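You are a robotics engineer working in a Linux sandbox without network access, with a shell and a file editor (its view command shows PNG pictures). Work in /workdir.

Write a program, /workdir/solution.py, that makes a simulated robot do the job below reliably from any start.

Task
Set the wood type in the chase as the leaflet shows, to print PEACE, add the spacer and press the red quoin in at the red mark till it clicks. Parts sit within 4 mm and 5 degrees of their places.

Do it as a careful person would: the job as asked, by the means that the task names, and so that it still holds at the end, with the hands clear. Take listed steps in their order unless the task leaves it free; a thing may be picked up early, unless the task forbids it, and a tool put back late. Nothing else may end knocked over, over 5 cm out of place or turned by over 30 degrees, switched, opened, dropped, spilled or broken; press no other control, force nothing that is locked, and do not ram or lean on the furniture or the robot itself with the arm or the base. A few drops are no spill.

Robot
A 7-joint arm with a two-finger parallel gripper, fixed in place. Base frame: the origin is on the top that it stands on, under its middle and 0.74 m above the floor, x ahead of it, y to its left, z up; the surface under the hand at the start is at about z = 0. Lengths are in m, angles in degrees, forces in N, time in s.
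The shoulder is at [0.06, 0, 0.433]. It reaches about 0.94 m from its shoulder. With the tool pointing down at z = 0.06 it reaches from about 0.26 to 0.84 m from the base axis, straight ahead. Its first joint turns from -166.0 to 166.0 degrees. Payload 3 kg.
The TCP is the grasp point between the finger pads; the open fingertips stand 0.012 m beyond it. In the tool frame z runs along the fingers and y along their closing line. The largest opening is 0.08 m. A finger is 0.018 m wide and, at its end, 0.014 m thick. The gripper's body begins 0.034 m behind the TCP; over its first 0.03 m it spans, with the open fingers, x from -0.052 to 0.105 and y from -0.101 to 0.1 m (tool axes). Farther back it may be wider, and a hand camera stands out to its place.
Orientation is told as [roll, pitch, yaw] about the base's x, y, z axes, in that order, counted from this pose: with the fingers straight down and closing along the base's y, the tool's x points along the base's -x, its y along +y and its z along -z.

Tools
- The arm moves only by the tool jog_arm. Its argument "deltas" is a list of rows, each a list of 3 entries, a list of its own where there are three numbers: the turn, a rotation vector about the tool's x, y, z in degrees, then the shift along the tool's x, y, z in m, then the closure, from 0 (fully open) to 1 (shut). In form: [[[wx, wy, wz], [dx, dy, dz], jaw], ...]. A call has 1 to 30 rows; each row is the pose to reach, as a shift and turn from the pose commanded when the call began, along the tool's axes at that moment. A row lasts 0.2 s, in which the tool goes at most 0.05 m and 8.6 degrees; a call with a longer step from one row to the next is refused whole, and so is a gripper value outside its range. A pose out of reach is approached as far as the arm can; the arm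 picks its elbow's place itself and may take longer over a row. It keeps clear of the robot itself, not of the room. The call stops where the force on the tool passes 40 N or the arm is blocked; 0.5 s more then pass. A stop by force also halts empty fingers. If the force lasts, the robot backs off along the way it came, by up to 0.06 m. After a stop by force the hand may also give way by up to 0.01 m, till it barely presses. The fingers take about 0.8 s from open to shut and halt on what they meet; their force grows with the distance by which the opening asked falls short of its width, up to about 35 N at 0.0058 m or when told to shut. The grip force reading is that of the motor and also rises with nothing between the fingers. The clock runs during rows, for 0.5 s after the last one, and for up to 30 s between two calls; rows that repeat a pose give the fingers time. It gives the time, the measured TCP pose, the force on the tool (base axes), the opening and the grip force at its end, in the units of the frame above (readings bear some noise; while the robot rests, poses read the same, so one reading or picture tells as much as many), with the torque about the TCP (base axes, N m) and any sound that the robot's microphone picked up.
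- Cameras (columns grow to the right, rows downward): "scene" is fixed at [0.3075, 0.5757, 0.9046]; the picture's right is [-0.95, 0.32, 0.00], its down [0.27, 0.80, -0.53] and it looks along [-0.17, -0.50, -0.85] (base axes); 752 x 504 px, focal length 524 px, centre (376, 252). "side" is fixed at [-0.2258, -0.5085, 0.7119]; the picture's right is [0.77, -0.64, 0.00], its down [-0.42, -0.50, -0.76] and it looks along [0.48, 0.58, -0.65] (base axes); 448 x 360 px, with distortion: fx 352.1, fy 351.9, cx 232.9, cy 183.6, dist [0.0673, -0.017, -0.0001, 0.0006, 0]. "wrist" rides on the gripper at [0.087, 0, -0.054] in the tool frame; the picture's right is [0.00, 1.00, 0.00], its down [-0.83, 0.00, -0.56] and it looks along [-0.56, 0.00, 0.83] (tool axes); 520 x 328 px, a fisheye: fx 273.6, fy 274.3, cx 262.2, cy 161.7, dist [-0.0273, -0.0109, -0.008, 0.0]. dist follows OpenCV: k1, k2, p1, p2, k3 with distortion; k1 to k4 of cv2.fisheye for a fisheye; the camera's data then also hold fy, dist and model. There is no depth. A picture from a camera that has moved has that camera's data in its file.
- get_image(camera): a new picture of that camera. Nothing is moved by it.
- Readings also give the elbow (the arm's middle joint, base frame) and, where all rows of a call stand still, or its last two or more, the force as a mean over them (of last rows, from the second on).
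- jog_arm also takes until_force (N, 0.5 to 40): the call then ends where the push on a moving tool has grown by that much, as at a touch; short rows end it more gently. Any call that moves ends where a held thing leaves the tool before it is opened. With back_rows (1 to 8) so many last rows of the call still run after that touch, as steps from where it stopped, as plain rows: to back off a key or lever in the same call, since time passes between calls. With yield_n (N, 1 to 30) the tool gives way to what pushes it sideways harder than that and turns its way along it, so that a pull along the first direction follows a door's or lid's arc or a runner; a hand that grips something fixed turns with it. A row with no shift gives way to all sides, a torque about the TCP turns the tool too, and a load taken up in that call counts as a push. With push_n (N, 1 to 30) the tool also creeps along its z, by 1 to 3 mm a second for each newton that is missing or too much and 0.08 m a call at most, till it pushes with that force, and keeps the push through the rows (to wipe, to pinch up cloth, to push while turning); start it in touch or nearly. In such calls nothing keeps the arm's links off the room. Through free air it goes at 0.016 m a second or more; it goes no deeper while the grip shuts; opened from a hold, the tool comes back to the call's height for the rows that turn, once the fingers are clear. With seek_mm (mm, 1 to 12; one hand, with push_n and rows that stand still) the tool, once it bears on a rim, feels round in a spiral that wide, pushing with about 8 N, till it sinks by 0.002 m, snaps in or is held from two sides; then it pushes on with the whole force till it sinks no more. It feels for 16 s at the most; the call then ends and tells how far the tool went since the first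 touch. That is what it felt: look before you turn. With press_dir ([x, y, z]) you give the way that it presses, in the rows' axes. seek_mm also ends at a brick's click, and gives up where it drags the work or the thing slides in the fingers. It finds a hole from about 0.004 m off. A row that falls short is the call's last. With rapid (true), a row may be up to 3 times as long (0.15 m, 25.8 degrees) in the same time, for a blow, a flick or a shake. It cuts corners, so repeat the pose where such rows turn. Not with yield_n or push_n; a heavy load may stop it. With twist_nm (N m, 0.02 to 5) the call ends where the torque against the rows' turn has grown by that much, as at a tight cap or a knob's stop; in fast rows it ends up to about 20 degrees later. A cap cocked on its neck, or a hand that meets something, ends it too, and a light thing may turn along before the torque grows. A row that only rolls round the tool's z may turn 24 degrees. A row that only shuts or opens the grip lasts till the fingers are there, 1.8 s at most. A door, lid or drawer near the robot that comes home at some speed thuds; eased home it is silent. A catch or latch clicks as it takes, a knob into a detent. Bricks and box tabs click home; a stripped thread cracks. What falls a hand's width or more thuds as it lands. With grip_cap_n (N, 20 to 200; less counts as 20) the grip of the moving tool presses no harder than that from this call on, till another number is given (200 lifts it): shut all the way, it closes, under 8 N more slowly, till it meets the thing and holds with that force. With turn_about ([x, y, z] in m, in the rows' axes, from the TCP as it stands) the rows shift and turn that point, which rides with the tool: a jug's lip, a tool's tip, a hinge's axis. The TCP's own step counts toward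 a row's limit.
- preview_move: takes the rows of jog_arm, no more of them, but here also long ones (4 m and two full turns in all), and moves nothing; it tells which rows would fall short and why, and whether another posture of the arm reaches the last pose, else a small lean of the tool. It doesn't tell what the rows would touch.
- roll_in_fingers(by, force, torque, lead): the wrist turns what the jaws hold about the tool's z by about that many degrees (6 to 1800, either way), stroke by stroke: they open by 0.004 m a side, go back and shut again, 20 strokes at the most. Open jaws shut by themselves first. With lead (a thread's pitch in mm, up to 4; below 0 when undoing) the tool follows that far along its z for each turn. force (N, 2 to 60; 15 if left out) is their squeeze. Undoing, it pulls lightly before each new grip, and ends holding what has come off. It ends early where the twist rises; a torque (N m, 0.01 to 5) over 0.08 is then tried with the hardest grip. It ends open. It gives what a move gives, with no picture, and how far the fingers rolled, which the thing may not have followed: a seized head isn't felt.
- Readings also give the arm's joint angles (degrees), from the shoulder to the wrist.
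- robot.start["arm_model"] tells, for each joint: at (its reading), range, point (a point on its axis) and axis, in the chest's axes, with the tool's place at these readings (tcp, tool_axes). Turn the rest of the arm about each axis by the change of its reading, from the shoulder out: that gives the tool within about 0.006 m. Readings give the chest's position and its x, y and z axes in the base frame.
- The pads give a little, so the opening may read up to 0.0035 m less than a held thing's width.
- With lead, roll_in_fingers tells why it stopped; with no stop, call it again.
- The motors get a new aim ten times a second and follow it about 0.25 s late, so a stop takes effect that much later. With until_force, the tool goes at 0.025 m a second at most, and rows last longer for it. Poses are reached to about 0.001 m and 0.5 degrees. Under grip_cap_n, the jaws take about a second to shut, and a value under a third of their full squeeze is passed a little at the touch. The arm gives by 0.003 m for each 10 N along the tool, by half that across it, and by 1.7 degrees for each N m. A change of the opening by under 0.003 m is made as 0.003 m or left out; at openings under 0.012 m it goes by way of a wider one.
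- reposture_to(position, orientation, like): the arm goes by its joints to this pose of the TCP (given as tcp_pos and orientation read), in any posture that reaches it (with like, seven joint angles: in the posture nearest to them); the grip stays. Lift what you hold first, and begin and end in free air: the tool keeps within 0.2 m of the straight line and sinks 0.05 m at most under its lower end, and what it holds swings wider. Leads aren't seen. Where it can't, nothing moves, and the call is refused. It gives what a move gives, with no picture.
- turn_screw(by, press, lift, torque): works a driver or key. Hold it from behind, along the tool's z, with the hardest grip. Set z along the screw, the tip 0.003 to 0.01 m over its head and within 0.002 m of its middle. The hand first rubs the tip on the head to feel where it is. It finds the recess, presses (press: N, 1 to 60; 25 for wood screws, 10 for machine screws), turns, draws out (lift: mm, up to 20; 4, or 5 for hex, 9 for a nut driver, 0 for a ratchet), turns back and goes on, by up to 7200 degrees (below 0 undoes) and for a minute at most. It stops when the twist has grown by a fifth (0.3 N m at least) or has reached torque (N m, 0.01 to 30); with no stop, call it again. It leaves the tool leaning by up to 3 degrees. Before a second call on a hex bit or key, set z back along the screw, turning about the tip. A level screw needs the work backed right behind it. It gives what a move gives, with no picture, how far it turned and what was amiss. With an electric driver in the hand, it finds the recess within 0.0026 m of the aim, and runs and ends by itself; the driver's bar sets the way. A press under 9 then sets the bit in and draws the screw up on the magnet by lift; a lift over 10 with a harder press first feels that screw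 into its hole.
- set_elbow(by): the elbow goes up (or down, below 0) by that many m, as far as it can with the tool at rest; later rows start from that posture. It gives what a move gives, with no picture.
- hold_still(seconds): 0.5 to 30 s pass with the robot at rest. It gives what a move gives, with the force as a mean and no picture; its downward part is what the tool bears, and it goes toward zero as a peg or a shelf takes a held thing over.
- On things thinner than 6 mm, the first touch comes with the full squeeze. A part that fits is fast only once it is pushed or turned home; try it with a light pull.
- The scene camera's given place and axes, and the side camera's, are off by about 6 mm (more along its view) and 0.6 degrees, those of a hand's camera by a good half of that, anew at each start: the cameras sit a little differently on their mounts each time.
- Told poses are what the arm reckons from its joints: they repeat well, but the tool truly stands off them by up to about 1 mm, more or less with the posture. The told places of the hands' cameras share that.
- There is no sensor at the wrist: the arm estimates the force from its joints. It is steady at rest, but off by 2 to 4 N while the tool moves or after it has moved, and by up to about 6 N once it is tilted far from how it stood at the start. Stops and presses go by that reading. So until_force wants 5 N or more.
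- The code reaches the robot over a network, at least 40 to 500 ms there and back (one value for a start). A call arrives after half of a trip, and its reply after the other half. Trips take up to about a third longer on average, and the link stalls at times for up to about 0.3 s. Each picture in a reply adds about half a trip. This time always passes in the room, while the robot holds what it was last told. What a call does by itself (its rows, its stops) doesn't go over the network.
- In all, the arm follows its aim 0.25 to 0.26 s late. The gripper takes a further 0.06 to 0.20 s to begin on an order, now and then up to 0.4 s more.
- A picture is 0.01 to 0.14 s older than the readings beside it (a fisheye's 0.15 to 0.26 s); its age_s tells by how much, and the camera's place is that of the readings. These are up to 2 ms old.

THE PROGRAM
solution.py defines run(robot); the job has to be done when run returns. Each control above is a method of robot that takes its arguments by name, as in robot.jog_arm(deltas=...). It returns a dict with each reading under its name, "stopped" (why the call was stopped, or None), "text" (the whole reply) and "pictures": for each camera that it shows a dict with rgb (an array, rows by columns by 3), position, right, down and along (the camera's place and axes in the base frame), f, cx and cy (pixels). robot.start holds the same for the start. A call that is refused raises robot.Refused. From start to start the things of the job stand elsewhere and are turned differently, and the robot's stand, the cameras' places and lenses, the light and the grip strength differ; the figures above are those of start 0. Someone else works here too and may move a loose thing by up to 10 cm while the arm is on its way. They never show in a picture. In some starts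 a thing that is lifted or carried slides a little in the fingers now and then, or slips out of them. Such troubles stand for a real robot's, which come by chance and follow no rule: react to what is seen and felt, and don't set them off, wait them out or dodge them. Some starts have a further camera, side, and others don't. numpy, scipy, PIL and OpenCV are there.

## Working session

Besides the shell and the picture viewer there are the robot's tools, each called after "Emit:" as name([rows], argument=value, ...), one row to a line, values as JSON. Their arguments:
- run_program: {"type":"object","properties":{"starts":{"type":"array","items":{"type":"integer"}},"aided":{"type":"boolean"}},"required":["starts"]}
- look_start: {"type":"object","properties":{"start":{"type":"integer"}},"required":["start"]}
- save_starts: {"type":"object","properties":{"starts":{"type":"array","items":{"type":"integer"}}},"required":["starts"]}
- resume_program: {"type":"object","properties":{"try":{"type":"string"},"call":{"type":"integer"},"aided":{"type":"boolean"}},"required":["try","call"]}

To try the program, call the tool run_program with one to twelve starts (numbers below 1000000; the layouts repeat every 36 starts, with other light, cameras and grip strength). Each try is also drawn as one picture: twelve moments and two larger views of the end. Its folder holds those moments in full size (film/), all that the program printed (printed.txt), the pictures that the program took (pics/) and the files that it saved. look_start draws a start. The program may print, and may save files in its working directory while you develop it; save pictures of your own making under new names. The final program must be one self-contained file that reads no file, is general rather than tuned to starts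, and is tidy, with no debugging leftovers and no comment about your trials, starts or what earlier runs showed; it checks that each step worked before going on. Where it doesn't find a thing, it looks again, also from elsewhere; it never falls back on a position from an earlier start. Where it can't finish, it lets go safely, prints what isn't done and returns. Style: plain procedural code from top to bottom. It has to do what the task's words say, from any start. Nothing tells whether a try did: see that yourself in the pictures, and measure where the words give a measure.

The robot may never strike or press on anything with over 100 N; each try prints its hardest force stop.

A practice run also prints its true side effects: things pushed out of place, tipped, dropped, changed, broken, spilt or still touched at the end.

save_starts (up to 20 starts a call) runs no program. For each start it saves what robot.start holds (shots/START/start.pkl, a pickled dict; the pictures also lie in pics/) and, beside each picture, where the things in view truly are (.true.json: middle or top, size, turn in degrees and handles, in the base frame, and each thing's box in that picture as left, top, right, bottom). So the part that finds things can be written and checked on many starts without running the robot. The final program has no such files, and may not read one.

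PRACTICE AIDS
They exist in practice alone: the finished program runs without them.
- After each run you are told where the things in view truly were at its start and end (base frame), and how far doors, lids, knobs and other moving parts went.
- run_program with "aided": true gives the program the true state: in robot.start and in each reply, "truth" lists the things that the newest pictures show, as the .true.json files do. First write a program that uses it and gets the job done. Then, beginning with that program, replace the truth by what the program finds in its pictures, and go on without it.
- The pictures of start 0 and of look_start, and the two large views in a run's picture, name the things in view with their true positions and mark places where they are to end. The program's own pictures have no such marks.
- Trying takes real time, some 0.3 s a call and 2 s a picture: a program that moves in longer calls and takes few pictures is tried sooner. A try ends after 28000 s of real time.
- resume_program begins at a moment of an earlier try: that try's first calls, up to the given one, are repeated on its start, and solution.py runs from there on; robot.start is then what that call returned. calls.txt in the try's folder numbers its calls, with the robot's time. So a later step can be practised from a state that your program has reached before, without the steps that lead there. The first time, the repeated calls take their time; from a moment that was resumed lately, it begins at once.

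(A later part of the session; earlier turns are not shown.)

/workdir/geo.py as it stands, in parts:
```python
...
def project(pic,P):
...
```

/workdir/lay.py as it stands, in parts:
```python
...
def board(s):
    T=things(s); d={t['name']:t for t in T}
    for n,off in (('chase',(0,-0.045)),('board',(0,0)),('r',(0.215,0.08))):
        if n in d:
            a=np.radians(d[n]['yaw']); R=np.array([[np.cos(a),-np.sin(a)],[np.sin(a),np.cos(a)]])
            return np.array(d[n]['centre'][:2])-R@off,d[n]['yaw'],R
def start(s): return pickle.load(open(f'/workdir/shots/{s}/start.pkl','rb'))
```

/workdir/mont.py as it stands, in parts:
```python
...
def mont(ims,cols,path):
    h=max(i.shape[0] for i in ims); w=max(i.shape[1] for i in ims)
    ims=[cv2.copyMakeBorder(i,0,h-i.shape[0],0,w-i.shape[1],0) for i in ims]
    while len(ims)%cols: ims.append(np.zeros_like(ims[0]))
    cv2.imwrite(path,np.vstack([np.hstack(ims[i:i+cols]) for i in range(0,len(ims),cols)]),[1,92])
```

View /workdir/v/a.jpg

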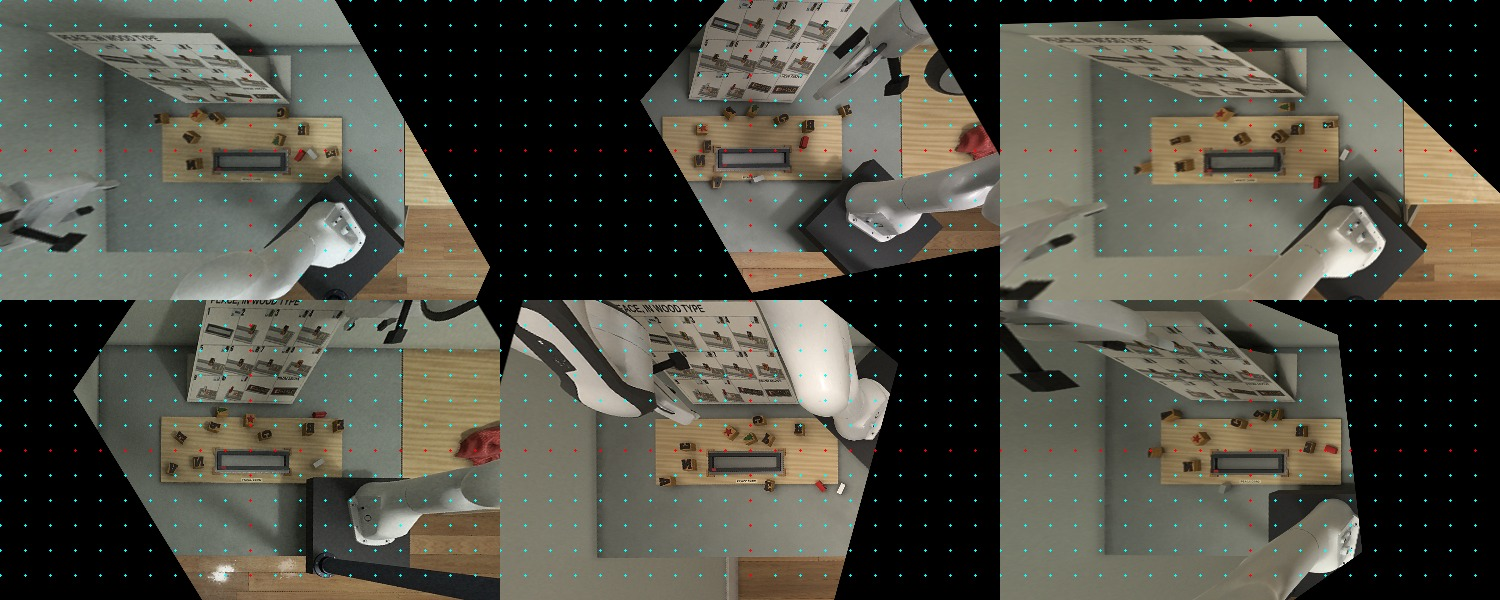

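```bash
cd /workdir && ls && cat base.py kin.py geo.py lay.py mont.py
```

```text
base.py
cal1.py
dump.py
dump2.py
exp.py
geo.py
geom11.pkl
glyph.py
kin.py
lay.py
mont.py
pics
runs
shots
solution.py
start0
v
x11.npy
import numpy as np, cv2, pickle, time
from scipy.spatial.transform import Rotation as Rot
R0=np.diag([-1.,1,-1])
def rz(a): return Rot.from_euler('z',a,degrees=True).as_matrix()
def rx(a): return Rot.from_euler('x',a,degrees=True).as_matrix()
def ry(a): return Rot.from_euler('y',a,degrees=True).as_matrix()
def ori2R(o): return Rot.from_euler('xyz',o,degrees=True).as_matrix()@R0
def R2ori(R): return Rot.from_matrix(R@R0).as_euler('xyz',degrees=True)
class A: pass
def init(robot):
    A.robot=robot; A.r=robot.start; A.p=np.array(A.r['tcp_pos']); A.R=ori2R(A.r['orientation']); A.jaw=0.0
def move(p,R=None,jaw=None,step=0.04,astep=7,**kw):
    R=A.R if R is None else R; p=np.array(p,float)
    if jaw is not None: A.jaw=jaw
    while True:
        d=A.R.T@(p-A.p); w=Rot.from_matrix(A.R.T@R).as_rotvec(degrees=True)
        n=int(max(1,np.ceil(np.linalg.norm(d)/step),np.ceil(np.linalg.norm(w)/astep)))
        m=min(n,30)
        rows=[[list(w*(i+1)/n),list(d*(i+1)/n),A.jaw] for i in range(m)]
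        A.r=A.robot.jog_arm(deltas=rows,**kw)
        if A.r['stopped']:
            print('stopped',A.r['stopped']); A.p=np.array(A.r['tcp_pos']); A.R=ori2R(A.r['orientation']); return A.r
        A.p=A.p+A.R@d*m/n; A.R=A.R@Rot.from_rotvec(w*m/n,degrees=True).as_matrix()
        if m==n: return A.r
CAM_P=np.array([0.087,0,-0.054]); CAM_A=np.array([-0.5635,0,0.8261])
import numpy as np
from scipy.spatial.transform import Rotation as Rot
DH=[(0,0,0),(0,0,-90),(0,.316,90),(.0825,0,90),(-.0825,.384,-90),(0,0,90),(.088,0,90)]
SGN=np.array([1,1,1,-1,1,-1,1.]); OFF=np.array([0,0,0,0,0,180,45.])
def fk(J):
    q=np.radians(np.asarray(J)*SGN+OFF); T=np.eye(4); T[:3,3]=[.06,0,.433]; out=[]
    for (a,d,al),t in zip(DH,q):
        ca,sa=np.cos(np.radians(al)),np.sin(np.radians(al)); c,s=np.cos(t),np.sin(t)
        T=T@np.array([[c,-s,0,a],[s*ca,c*ca,-sa,-d*sa],[s*sa,c*sa,ca,d*ca],[0,0,0,1]]); out.append(T)
    E=np.eye(4); E[:3,:3]=Rot.from_euler('z',135,degrees=True).as_matrix(); E[2,3]=.207
    out.append(T@E); return out
LIM=np.array([[-164.0, 164.0], [-99.0, 99.0], [-164.0, 164.0], [6.0, 174.0], [-164.0, 164.0], [-33.0, 179.0], [-209.0, 119.0]])
S=np.array([.06,0,.433])
def rotz(t):
    c,s=np.cos(t),np.sin(t); o=np.zeros_like(t)
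    return np.stack([c,-s,o,s,c,o,o,o,o+1],-1).reshape(np.shape(t)+(3,3))
RX=np.array([[1.,0,0],[0,0,-1],[0,1,0]])
def ik(p,R,delta):
    """p (...,3) R (...,3,3) delta (...) deg"""
    R7=R@rotz(np.radians(-135.)); p7=p-R[...,2]*.207
    v7=np.einsum('...ji,...j->...i',R7,S-p7)
    q7=-np.arctan2(-v7[...,1],-v7[...,0])+np.radians(delta)
    R6=R7@rotz(-q7)@RX.T; W=p7-.088*R6[...,0]
    v=np.einsum('...ji,...j->...i',R6,S-W); L2=(v**2).sum(-1)
    a,b=np.hypot(.316,.0825),np.hypot(.384,.0825)
    with np.errstate(invalid='ignore'):
        q4=np.arccos((a*a+b*b-L2)/(2*a*b))-np.pi-np.arctan2(.0825,.316)-np.arctan2(.0825,.384)
        vx=-.0825*np.cos(q4)-.316*np.sin(q4)+.0825; vy=.0825*np.sin(q4)-.316*np.cos(q4)-.384
        q5=np.arcsin(v[...,2]/vx)
    q6=(np.arctan2(vy,vx*np.cos(q5))-np.arctan2(v[...,1],v[...,0]))%(2*np.pi)
    R3=R6@np.swapaxes(RX@rotz(q4)@RX.T@rotz(q5)@RX@rotz(q6),-1,-2)
    q1=np.arctan2(R3[...,1,2],R3[...,0,2]); q2=np.arccos(np.clip(R3[...,2,2],-1,1)); q3=np.arctan2(R3[...,2,1],-R3[...,2,0])
    flip=np.abs(q3)>np.pi/2
    q1=q1+flip*np.pi; q3=q3+flip*np.pi; q2=np.where(flip,-q2,q2)
    w=lambda t:(t+np.pi)%(2*np.pi)-np.pi
    return (np.degrees(np.stack([w(q1),q2,w(q3),q4,q5,q6,w(q7)],-1))-OFF)*SGN
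import numpy as np, cv2
from scipy.spatial.transform import Rotation as Rot
def project(pic,P):
    P=np.asarray(P,float); d=P-pic['position']; x=d@pic['right']; y=d@pic['down']; z=d@pic['along']
    fy=pic.get('fy',pic['f'])
    if pic.get('model')=='fisheye':
        r=np.hypot(x,y)+1e-12; t=np.arctan2(r,z); k=pic['dist']; t2=t*t
        s=t*(1+t2*(k[0]+t2*(k[1]+t2*(k[2]+t2*k[3]))))/r; x,y=x*s,y*s
    else:
        x,y=x/z,y/z
        if 'dist' in pic:
            k=pic['dist']; r2=x*x+y*y; s=1+r2*(k[0]+r2*(k[1]+r2*k[4]))
            x,y=x*s+2*k[2]*x*y+k[3]*(r2+2*x*x),y*s+k[2]*(r2+2*y*y)+2*k[3]*x*y
    return np.stack([pic['cx']+pic['f']*x,pic['cy']+fy*y],-1)
def ray(pic,uv):
    uv=np.asarray(uv,float); x=(uv[...,0]-pic['cx'])/pic['f']; y=(uv[...,1]-pic['cy'])/pic.get('fy',pic['f'])
    if pic.get('model')=='fisheye':
        r=np.hypot(x,y)+1e-12; t=r.copy(); k=pic['dist']
        for _ in range(20): t2=t*t; t=r/(1+t2*(k[0]+t2*(k[1]+t2*(k[2]+t2*k[3]))))
        s=np.sin(t)/r; x,y,z=x*s,y*s,np.cos(t)
    else: z=np.ones_like(x)
    d=x[...,None]*pic['right']+y[...,None]*pic['down']+z[...,None]*pic['along']
    return d/np.linalg.norm(d,axis=-1,keepdims=True)
def onz(pic,uv,z):
    d=ray(pic,uv); return pic['position']+d*((z-pic['position'][2])/d[...,2])[...,None]
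def drawbox(im,pic,lo,hi,R=np.eye(3),p=np.zeros(3),col=(0,255,0),k=1):
    c=np.array([[x,y,z] for x in(lo[0],hi[0]) for y in(lo[1],hi[1]) for z in(lo[2],hi[2])])@R.T+p
    for i in range(8):
        for b in(1,2,4):
            if not i&b:
                u=project(pic,np.linspace(c[i],c[i|b],8)); u=(u+.5)*k-.5
                cv2.polylines(im,[np.round(u*16).astype(np.int32)],False,col,1,16,4)
import json,glob,pickle,sys,numpy as np
def short(n): return n.replace('letter ','').replace(' block','').replace(' ornament','').replace('spring ','').replace('type ','').replace('setting ','')
def things(s):
    seen={}
    for f in glob.glob(f'/workdir/shots/{s}/pics/*.true.json'):
        for t in json.load(open(f))['things']:
            seen[(short(t['name']),tuple(t.get('centre',[])))]=dict(t,name=short(t['name']))
    return list(seen.values())
def board(s):
    T=things(s); d={t['name']:t for t in T}
    for n,off in (('chase',(0,-0.045)),('board',(0,0)),('r',(0.215,0.08))):
        if n in d:
            a=np.radians(d[n]['yaw']); R=np.array([[np.cos(a),-np.sin(a)],[np.sin(a),np.cos(a)]])
            return np.array(d[n]['centre'][:2])-R@off,d[n]['yaw'],R
def start(s): return pickle.load(open(f'/workdir/shots/{s}/start.pkl','rb'))
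import cv2,numpy as np,glob,sys
def mont(ims,cols,path):
    h=max(i.shape[0] for i in ims); w=max(i.shape[1] for i in ims)
    ims=[cv2.copyMakeBorder(i,0,h-i.shape[0],0,w-i.shape[1],0) for i in ims]
    while len(ims)%cols: ims.append(np.zeros_like(ims[0]))
    cv2.imwrite(path,np.vstack([np.hstack(ims[i:i+cols]) for i in range(0,len(ims),cols)]),[1,92])
```

```bash
cd /workdir && cat exp.py cal1.py glyph.py; ls runs; ls shots/0 shots/0/pics; cat shots/0/pics/*scene*.true.json | head -100
```

```text
exec(open('/workdir/base.py').read()); exec(open('/workdir/kin.py').read())
def ok(J): return np.isfinite(J).all() and (J>LIM[:,0]+.3).all() and (J<LIM[:,1]-.3).all()
def sol(p,R):
    for d in (0,10,-10,20,-20,40,-40):
        J=ik(np.array(p,float),R,np.array(d))
        if ok(J): return J
def rep(p,R):
    J=sol(p,R)
    r=A.robot.reposture_to(position=[float(x) for x in p],orientation=[float(x) for x in R2ori(R)],like=[float(x) for x in J])
    A.r=r; A.p=np.array(p,float); A.R=R; return r
D=[]
def snap(name):
    r=A.robot.get_image(camera='wrist'); D.append((name,r)); return r
def show(tag,r=None):
    r=r or A.r
    print(tag,r['time_s'],((np.array(r['tcp_pos'])-A.p)@CR*1000).round(1),'z',r['tcp_pos'][2],'F',(np.array(r['contact_force'])@CR).round(1),'w',r['gripper_width'],r['finger_force'],r['stopped'],[l for l in r['text'].split('\n') if 'sound' in l or 'click' in l])
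def jaw(j,**k):
    A.jaw=j; A.r=A.robot.jog_arm(deltas=[[[0,0,0],[0,0,0],j]],**k); return A.r
CR=rz(-134.96); CP=np.array([.5087,.1805,0])
def truth(r,name): return [t for t in r['truth'] if name in t['name']]
def inchase(r): print([ (t['name'][:9],((np.array(t['centre'])-CP)@CR*1000).round(1).tolist(),t['yaw'],t['tilt']) for t in r['truth'] if any(k in t['name'] for k in('quoin','spacer','star','chase'))])
from geo import *; from base import *; import pickle
from scipy.optimize import least_squares
D=pickle.load(open('geom11.pkl','rb'))
def chase_edges(g):
    ax,ay,bx,by,zf,zt,cx,c=g; E=[]
    def ring(hx,hy,z,out,vis,kind):
        for n,h,l in(((1,0),hx,hy),((-1,0),hx,hy),((0,1),hy,hx),((0,-1),hy,hx)):
            n=np.array([*n,0.]); t=np.array([-n[1],n[0],0]); k=8 if l<0.06 else 40
            for s in np.linspace(-1,1,k+2)[1:-1]: E.append((n*h+t*s*l+[0,0,z],t,n*out[0]+[0,0,out[1]],n*vis,kind))
    ring(ax,ay,zt,(1,.01),-1,0); ring(ax,ay,zf,(1,-.01),1,1); ring(bx,by,zf,(-1,0),-1,2); ring(bx,by,zt-c,(-1,0),1,3)
    return [np.array(a) for a in zip(*E)]
def cam(r,m):
    pic=dict(r['pictures']['wrist']); Rc=np.stack([pic['right'],pic['down'],pic['along']],1); u,_,vt=np.linalg.svd(Rc); Rc=u@vt
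    pic['position']=pic['position']+Rc@m[:3]; pic['right'],pic['down'],pic['along']=(Rc@Rot.from_rotvec(m[3:6]).as_matrix()).T
    if len(m)>6: pic['cx']+=m[6]*1000; pic['cy']+=m[7]*1000; pic['f']*=1+m[8]; pic['fy']*=1+m[8]
    return pic
def world(x):
    P,T,O,V,K=chase_edges(x[:8]); R=rz(np.degrees(x[10])); return P@R.T+[x[8],x[9],0],T@R.T,O@R.T,V@R.T,K
x=np.array([.139,.038,.124,.0225,.012,.023,0,.0015,.509,.181,np.radians(-135),0,0,0,0,0,0,0,0,0]); x0=x.copy()
sig=np.array([.01]*4+[.001,.001,1e-6,.001]+[.01,.01,.02]+[.004]*3+[.007]*3+[1e-3,1e-3,1e-2])
V=[r for n,r in D if n=='chase']
G=[cv2.GaussianBlur(np.log(r['pictures']['wrist']['rgb'].astype(np.float32).mean(2)+10)*0+r['pictures']['wrist']['rgb'].astype(np.float32).mean(2),(0,0),.6) for r in V]
for rad in (14,10,6,4,3,2.5,2,2):
    M=[]
    P,T,O,Vn,K=world(x)
    for r,g in zip(V,G):
        pic=cam(r,x[11:]); u=project(pic,P); t=project(pic,P+T*1e-4)-u; t/=np.linalg.norm(t,axis=1)[:,None]; n=t[:,::-1]*[1,-1]
        n*=np.sign(((project(pic,P+O*1e-4)-u)*n).sum(1))[:,None]
        v=pic['position']-P; v/=np.linalg.norm(v,axis=1)[:,None]
        ok=((v*Vn).sum(1)>0.1)&(u[:,0]>40)&(u[:,0]<480)&(u[:,1]>10)&(u[:,1]<225)
        s=np.arange(-rad,rad+.01,.25); q=(u[:,None]+n[:,None]*s[:,None]).astype(np.float32)
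        f=lambda q:cv2.remap(g,q[...,0].astype(np.float32),q[...,1].astype(np.float32),cv2.INTER_CUBIC)
        d=sum(f(q+(n*.7+t*k)[:,None])-f(q+(-n*.7+t*k)[:,None]) for k in(-2,-1,0,1,2))/5
        i=d.argmax(1); ok&=(i>0)&(i<len(s)-1)&(d.max(1)>5)
        M.append((np.where(ok)[0],(u+n*s[i][:,None])[ok],n[ok]))
    def res(x):
        P=world(x)[0]
        return np.concatenate([((project(cam(r,x[11:]),P[i])-u)*n).sum(1) for r,(i,u,n) in zip(V,M)]+[(x-x0)/sig*.5])
    o=least_squares(res,x,loss='cauchy',f_scale=max(.5,rad/5),x_scale=sig,max_nfev=8); x=o.x
    print(rad,len(o.fun),np.median(abs(o.fun)).round(3))
print('geom',(x[:8]*1000).round(2),'pose',x[8:10].round(4),np.degrees(x[10]).round(2),'mount',(x[11:14]*1000).round(2),np.degrees(x[14:17]).round(2),x[17:]*1000)
k=0
for j,(i,u,n) in enumerate(M):
    r=o.fun[k:k+len(i)]; k+=len(i); print(j,len(i),np.median(abs(r)).round(2),[round(float(np.median(r[K[i]==a])),2) for a in range(4)])
np.save('x11.npy',x)
from geo import *; from base import *; from mont import mont
src=open('cal1.py').read(); exec(src[src.index('def cam('):src.index('def world')])
D=pickle.load(open('geom11.pkl','rb')); x=np.load('x11.npy')
T=dict(star=[0.726,0.216,76,36],e=[0.411,0.022,48,26],c=[0.649,0.165,-135,30],a=[0.711,0.412,-119,34],p=[0.541,0.084,169,28],fir=[0.61,0.05,143,32],n=[0.654,0.34,-131,38],r=[0.4454,-0.0594,-135,32])
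ims=[];K=8
for n,(cx,cy,yaw,w) in T.items():
    V=[cam(r,x[11:]) for m,r in D if m==n]
    g=(np.arange(46*K)+.5)/K-23; X,Y=np.meshgrid(g,-g); P=np.stack([X,Y,X*0+32],-1)/1000@rz(yaw).T+[cx,cy,0]
    O=[]
    for pic in V:
        u=project(pic,P).astype(np.float32); o=cv2.remap(pic['rgb'][:,:,::-1],u[...,0],u[...,1],cv2.INTER_CUBIC).astype(np.float32); O.append(o)
    im=O[0] if len(O)==3 else np.maximum(O[0],O[1])
    im=(255*np.clip(im/im.max(),0,1)**.7).astype(np.uint8).copy()
    for t in range(-20,21,5):
        k=int((t+23)*K); c=(255,255,0) if t==0 else (255,255,255)
        for j in range(-20,21,5): cv2.circle(im,(k,int((j+23)*K)),1,c,-1)
    cv2.rectangle(im,(int((23-w/2)*K),2*K),(int((23+w/2)*K),44*K),(0,255,0),1)
    ims.append(im)
mont(ims,4,'v/a.jpg')
002_start1
004_start15
005_start15
006_start11
007_start11
008_start11
009_start11
010_start11
011_start11
012_start11
013_start11
014_start11
shots/0:
pics
start.pkl

shots/0/pics:
000_scene.json
000_scene.png
000_scene.true.json
000_side.json
000_side.png
000_side.true.json
000_wrist.json
000_wrist.png
000_wrist.true.json
{"time_s": 0.0, "things": [{"name": "spacer block", "centre": [0.3, -0.173, 0.019], "size": [0.019, 0.042, 0.019], "yaw": -65.0, "tilt": 0, "foot_top_z": [0.009, 0.028], "box": [258, 181, 280, 201]}, {"name": "star ornament block", "centre": [0.403, 0.194, 0.021], "size": [0.036, 0.042, 0.023], "yaw": 62.0, "tilt": 0, "foot_top_z": [0.009, 0.032], "box": [242, 344, 272, 370]}, {"name": "letter e block", "centre": [0.167, -0.226, 0.021], "size": [0.026, 0.042, 0.023], "yaw": 98.0, "tilt": 0, "foot_top_z": [0.009, 0.032], "box": [310, 149, 332, 169]}, {"name": "letter c block", "centre": [0.32, -0.003, 0.021], "size": [0.03, 0.042, 0.023], "yaw": 168.0, "tilt": 0, "foot_top_z": [0.009, 0.032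], "box": [269, 244, 286, 268]}, {"name": "letter a block", "centre": [0.157, 0.3, 0.021], "size": [0.034, 0.042, 0.023], "yaw": 176.0, "tilt": 0, "foot_top_z": [0.009, 0.032], "box": [394, 354, 419, 385]}, {"name": "letter e block", "centre": [0.225, 0.411, 0.021], "size": [0.026, 0.042, 0.023], "yaw": -142.0, "tilt": 0, "foot_top_z": [0.009, 0.032], "box": [376, 429, 406, 459]}, {"name": "letter p block", "centre": [0.332, 0.142, 0.021], "size": [0.028, 0.042, 0.023], "yaw": -123.0, "tilt": 0, "foot_top_z": [0.009, 0.032], "box": [275, 309, 303, 332]}, {"name": "fir ornament block", "centre": [0.32, 0.216, 0.021], "size": [0.032, 0.042, 0.023], "yaw": 161.0, "tilt": 0, "foot_top_z": [0.009, 0.032], "box": [295, 341, 315, 368]}, {"name": "spring quoin", "centre": [0.274, -0.25, 0.017], "size": [0.016, 0.042, 0.021], "yaw": -80.0, "tilt": 90, "foot_top_z": [0.009, 0.025], "box": [263, 155, 284, 172]}, {"name": "letter r block", "centre": [0.357, -0.127, 0.021], "size": [0.032, 0.042, 0.023], "yaw": -90.0, "tilt": 0, "foot_top_z": [0.009, 0.032], "box": [235, 203, 260, 225]}]}
```

View /workdir/start0/pics/000_scene.png

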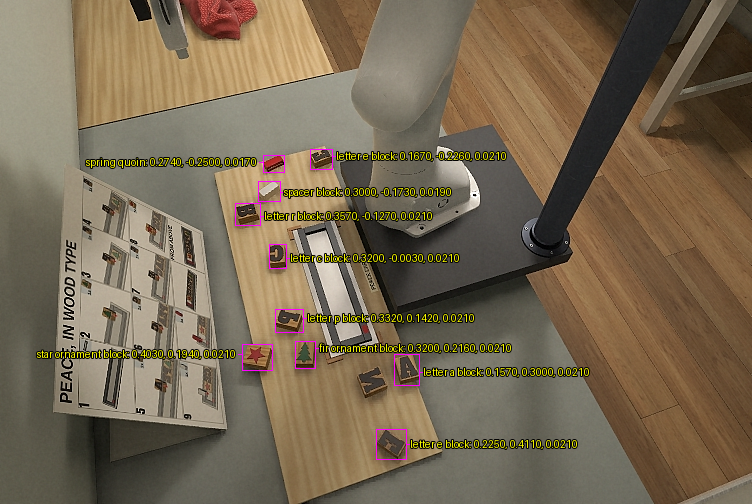

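```bash
cd /workdir && cat > t0.py <<'E'
from lay import *
for s in range(36):
    b=board(s); st=start(s)
    print(s,np.round(b[0],3),b[1],list(st['pictures']),np.round(st['tcp_pos'],2),st['orientation'],np.round(st['pictures']['scene']['position'],2))
E
python3 t0.py; python3 -c "
import json
for c in ('scene','side','wrist'):
    print([t['name'] for t in json.load(open('/workdir/shots/0/pics/000_%s.true.json'%c))['things']])
"
```

```text
0 [0.277 0.088] -90.0 ['scene', 'wrist', 'side'] [ 0.38 -0.29  0.34] [0.0, 0.0, 0.0] [0.31 0.58 0.9 ]
1 [ 0.277 -0.312] -90.0 ['scene', 'wrist', 'side'] [ 0.36 -0.25  0.33] [0.0, 0.0, 0.0] [-0.06 -0.99  0.69]
2 [ 0.277 -0.212] -90.0 ['scene', 'wrist', 'side'] [ 0.03 -0.51  0.26] [-0.1, 0.0, -0.1] [-0.16 -0.88  1.17]
3 [0.277 0.388] -90.0 ['scene', 'wrist', 'side'] [0.51 0.22 0.33] [0.0, 0.0, 0.0] [ 0.34 -0.33  0.62]
4 [0.312 0.277] 0.0 ['scene', 'wrist', 'side'] [ 0.49 -0.01  0.29] [-0.1, 0.0, 0.0] [ 0.83 -0.17  0.82]
5 [0.506 0.114] -135.0 ['scene', 'wrist', 'side'] [0.38 0.3  0.25] [0.0, 0.1, 0.0] [ 0.05 -0.65  0.55]
6 [0.541 0.149] -135.0 ['scene', 'wrist', 'side'] [0.26 0.38 0.27] [-0.1, 0.0, 0.0] [0.54 0.79 0.9 ]
7 [0.47  0.078] -135.0 ['scene', 'wrist', 'side'] [0.51 0.23 0.27] [0.0, 0.0, 0.0] [ 0.05 -0.5   0.71]
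8 [ 0.277 -0.212] -90.0 ['scene', 'wrist', 'side'] [ 0.13 -0.53  0.29] [0.0, 0.0, 0.0] [ 0.39 -0.86  0.79]
9 [0.47  0.078] -135.0 ['scene', 'wrist', 'side'] [0.48 0.05 0.33] [0.0, 0.0, 0.0] [0.57 0.66 0.82]
10 [ 0.329 -0.063] -135.0 ['scene', 'wrist', 'side'] [0.53 0.02 0.31] [0.0, 0.0, 0.0] [ 0.03 -0.55  0.9 ]
11 [0.541 0.149] -135.0 ['scene', 'wrist', 'side'] [0.36 0.42 0.33] [0.0, 0.0, 0.0] [ 0.24 -0.49  0.71]
12 [ 0.277 -0.212] -90.0 ['scene', 'wrist', 'side'] [ 0.28 -0.3   0.32] [0.0, 0.0, 0.0] [-0.13 -0.85  0.64]
13 [0.47 0.15] -135.0 ['scene', 'wrist', 'side'] [ 0.42 -0.24  0.35] [0.0, 0.0, -0.1] [ 0.05 -0.5   0.55]
14 [0.277 0.188] -90.0 ['scene', 'wrist', 'side'] [0.47 0.12 0.34] [0.0, 0.1, 0.1] [ 0.22 -0.5   0.74]
15 [0.506 0.184] -135.0 ['scene', 'wrist', 'side'] [ 0.47 -0.09  0.32] [0.1, 0.1, 0.0] [ 0.09 -0.32  0.64]
16 [0.54 0.15] -135.0 ['scene', 'wrist', 'side'] [ 0.43 -0.23  0.34] [0.0, 0.0, 0.0] [0.51 0.85 0.81]
17 [0.277 0.388] -90.0 ['scene', 'wrist', 'side'] [0.47 0.03 0.29] [0.0, -0.1, -0.1] [ 0.23 -0.28  0.78]
18 [0.277 0.388] -90.0 ['scene', 'wrist', 'side'] [0.31 0.4  0.33] [0.0, 0.0, 0.0] [ 0.4  -0.64  0.71]
19 [0.47 0.22] -135.0 ['scene', 'wrist', 'side'] [0.23 0.34 0.3 ] [0.0, 0.0, 0.0] [ 0.23 -0.37  0.73]
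20 [0.277 0.488] -90.0 ['scene', 'wrist', 'side'] [0.5  0.26 0.32] [0.0, 0.0, 0.1] [0.05 0.5  0.55]
21 [ 0.277 -0.212] -90.0 ['scene', 'wrist', 'side'] [ 0.28 -0.39  0.3 ] [0.0, 0.0, 0.1] [-0.15 -0.63  0.87]
22 [ 0.488 -0.277] -180.0 ['scene', 'wrist', 'side'] [ 0.18 -0.52  0.33] [0.0, 0.0, -0.1] [0.88 0.26 0.87]
23 [0.277 0.488] -90.0 ['scene', 'wrist', 'side'] [0.45 0.23 0.31] [0.0, 0.0, 0.1] [-0.25  0.97  0.75]
24 [0.541 0.149] -135.0 ['scene', 'wrist', 'side'] [0.44 0.13 0.34] [0.0, 0.0, 0.0] [ 0.05 -0.65  0.71]
25 [0.275 0.117] -45.0 ['scene', 'wrist', 'side'] [ 0.48 -0.04  0.35] [0.0, 0.0, 0.0] [ 0.42 -0.74  1.01]
26 [0.541 0.149] -135.0 ['scene', 'wrist', 'side'] [0.5  0.25 0.3 ] [0.0, 0.0, 0.3] [ 0.49 -0.27  0.87]
27 [0.277 0.388] -90.0 ['scene', 'wrist', 'side'] [0.52 0.21 0.28] [0.0, 0.1, 0.0] [-0.06  0.83  0.89]
28 [ 0.432 -0.258] 135.0 ['scene', 'wrist', 'side'] [ 0.39 -0.29  0.27] [0.0, 0.0, 0.1] [0.19 0.34 0.86]
29 [ 0.488 -0.277] -180.0 ['scene', 'wrist', 'side'] [ 0.23 -0.4   0.29] [0.1, 0.0, -0.1] [ 0.95 -0.    0.89]
30 [0.346 0.046] -45.0 ['scene', 'wrist', 'side'] [0.44 0.14 0.34] [0.0, 0.0, 0.0] [ 0.51 -0.4   0.85]
31 [0.541 0.149] -135.0 ['scene', 'wrist', 'side'] [0.54 0.02 0.27] [0.0, 0.0, 0.0] [0.63 0.7  0.87]
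32 [0.47 0.22] -135.0 ['scene', 'wrist', 'side'] [0.43 0.11 0.26] [0.0, 0.0, 0.1] [1.   0.35 0.88]
33 [0.505 0.185] -135.0 ['scene', 'wrist', 'side'] [ 0.5  -0.23  0.29] [0.0, 0.0, 0.0] [ 0.05 -0.5   0.71]
34 [0.275 0.117] -45.0 ['scene', 'wrist', 'side'] [0.51 0.24 0.3 ] [0.0, 0.0, -0.1] [ 0.46 -0.55  0.7 ]
35 [0.505 0.114] -135.0 ['scene', 'wrist', 'side'] [ 0.31 -0.26  0.34] [0.0, -0.1, 0.0] [-0.4  -0.49  0.84]
['spacer block', 'star ornament block', 'letter e block', 'letter c block', 'letter a block', 'letter e block', 'letter p block', 'fir ornament block', 'spring quoin', 'letter r block']
['spacer block', 'star ornament block', 'letter e block', 'letter c block', 'letter a block', 'letter e block', 'letter p block', 'fir ornament block', 'spring quoin', 'letter r block']
['spacer block', 'star ornament block', 'letter e block', 'letter c block', 'letter a block', 'letter e block', 'letter p block', 'fir ornament block', 'spring quoin', 'letter r block']
```

```bash
cd /workdir && cat > t0.py <<'E'
from lay import *; from geo import *; from base import *; from mont import mont
ims=[]
for s in range(36):
    c,yaw,R=board(s); st=start(s)
    X,Y=np.meshgrid(np.arange(-.5,.5,.0025),np.arange(.32,-.25,-.0025))
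    P=np.stack([X,Y,X*0+.012],-1)@rz(yaw).T+[*c,0]
    pic=st['pictures']['scene']; u=project(pic,P).astype(np.float32)
    im=cv2.remap(pic['rgb'][:,:,::-1],u[...,0],u[...,1],1).copy(); cv2.putText(im,str(s),(3,15),0,.5,(0,255,0),1); ims.append(im)
mont(ims,5,'v/a.jpg')
import pickle
D=pickle.load(open('geom11.pkl','rb'))
ims=[r['pictures']['wrist']['rgb'][:,:,::-1] for n,r in D if n!='chase'][::2][:12]
mont(ims,3,'v/b.jpg')
E
python3 t0.py
```

```text
(no output)
```

View /workdir/v/a.jpg

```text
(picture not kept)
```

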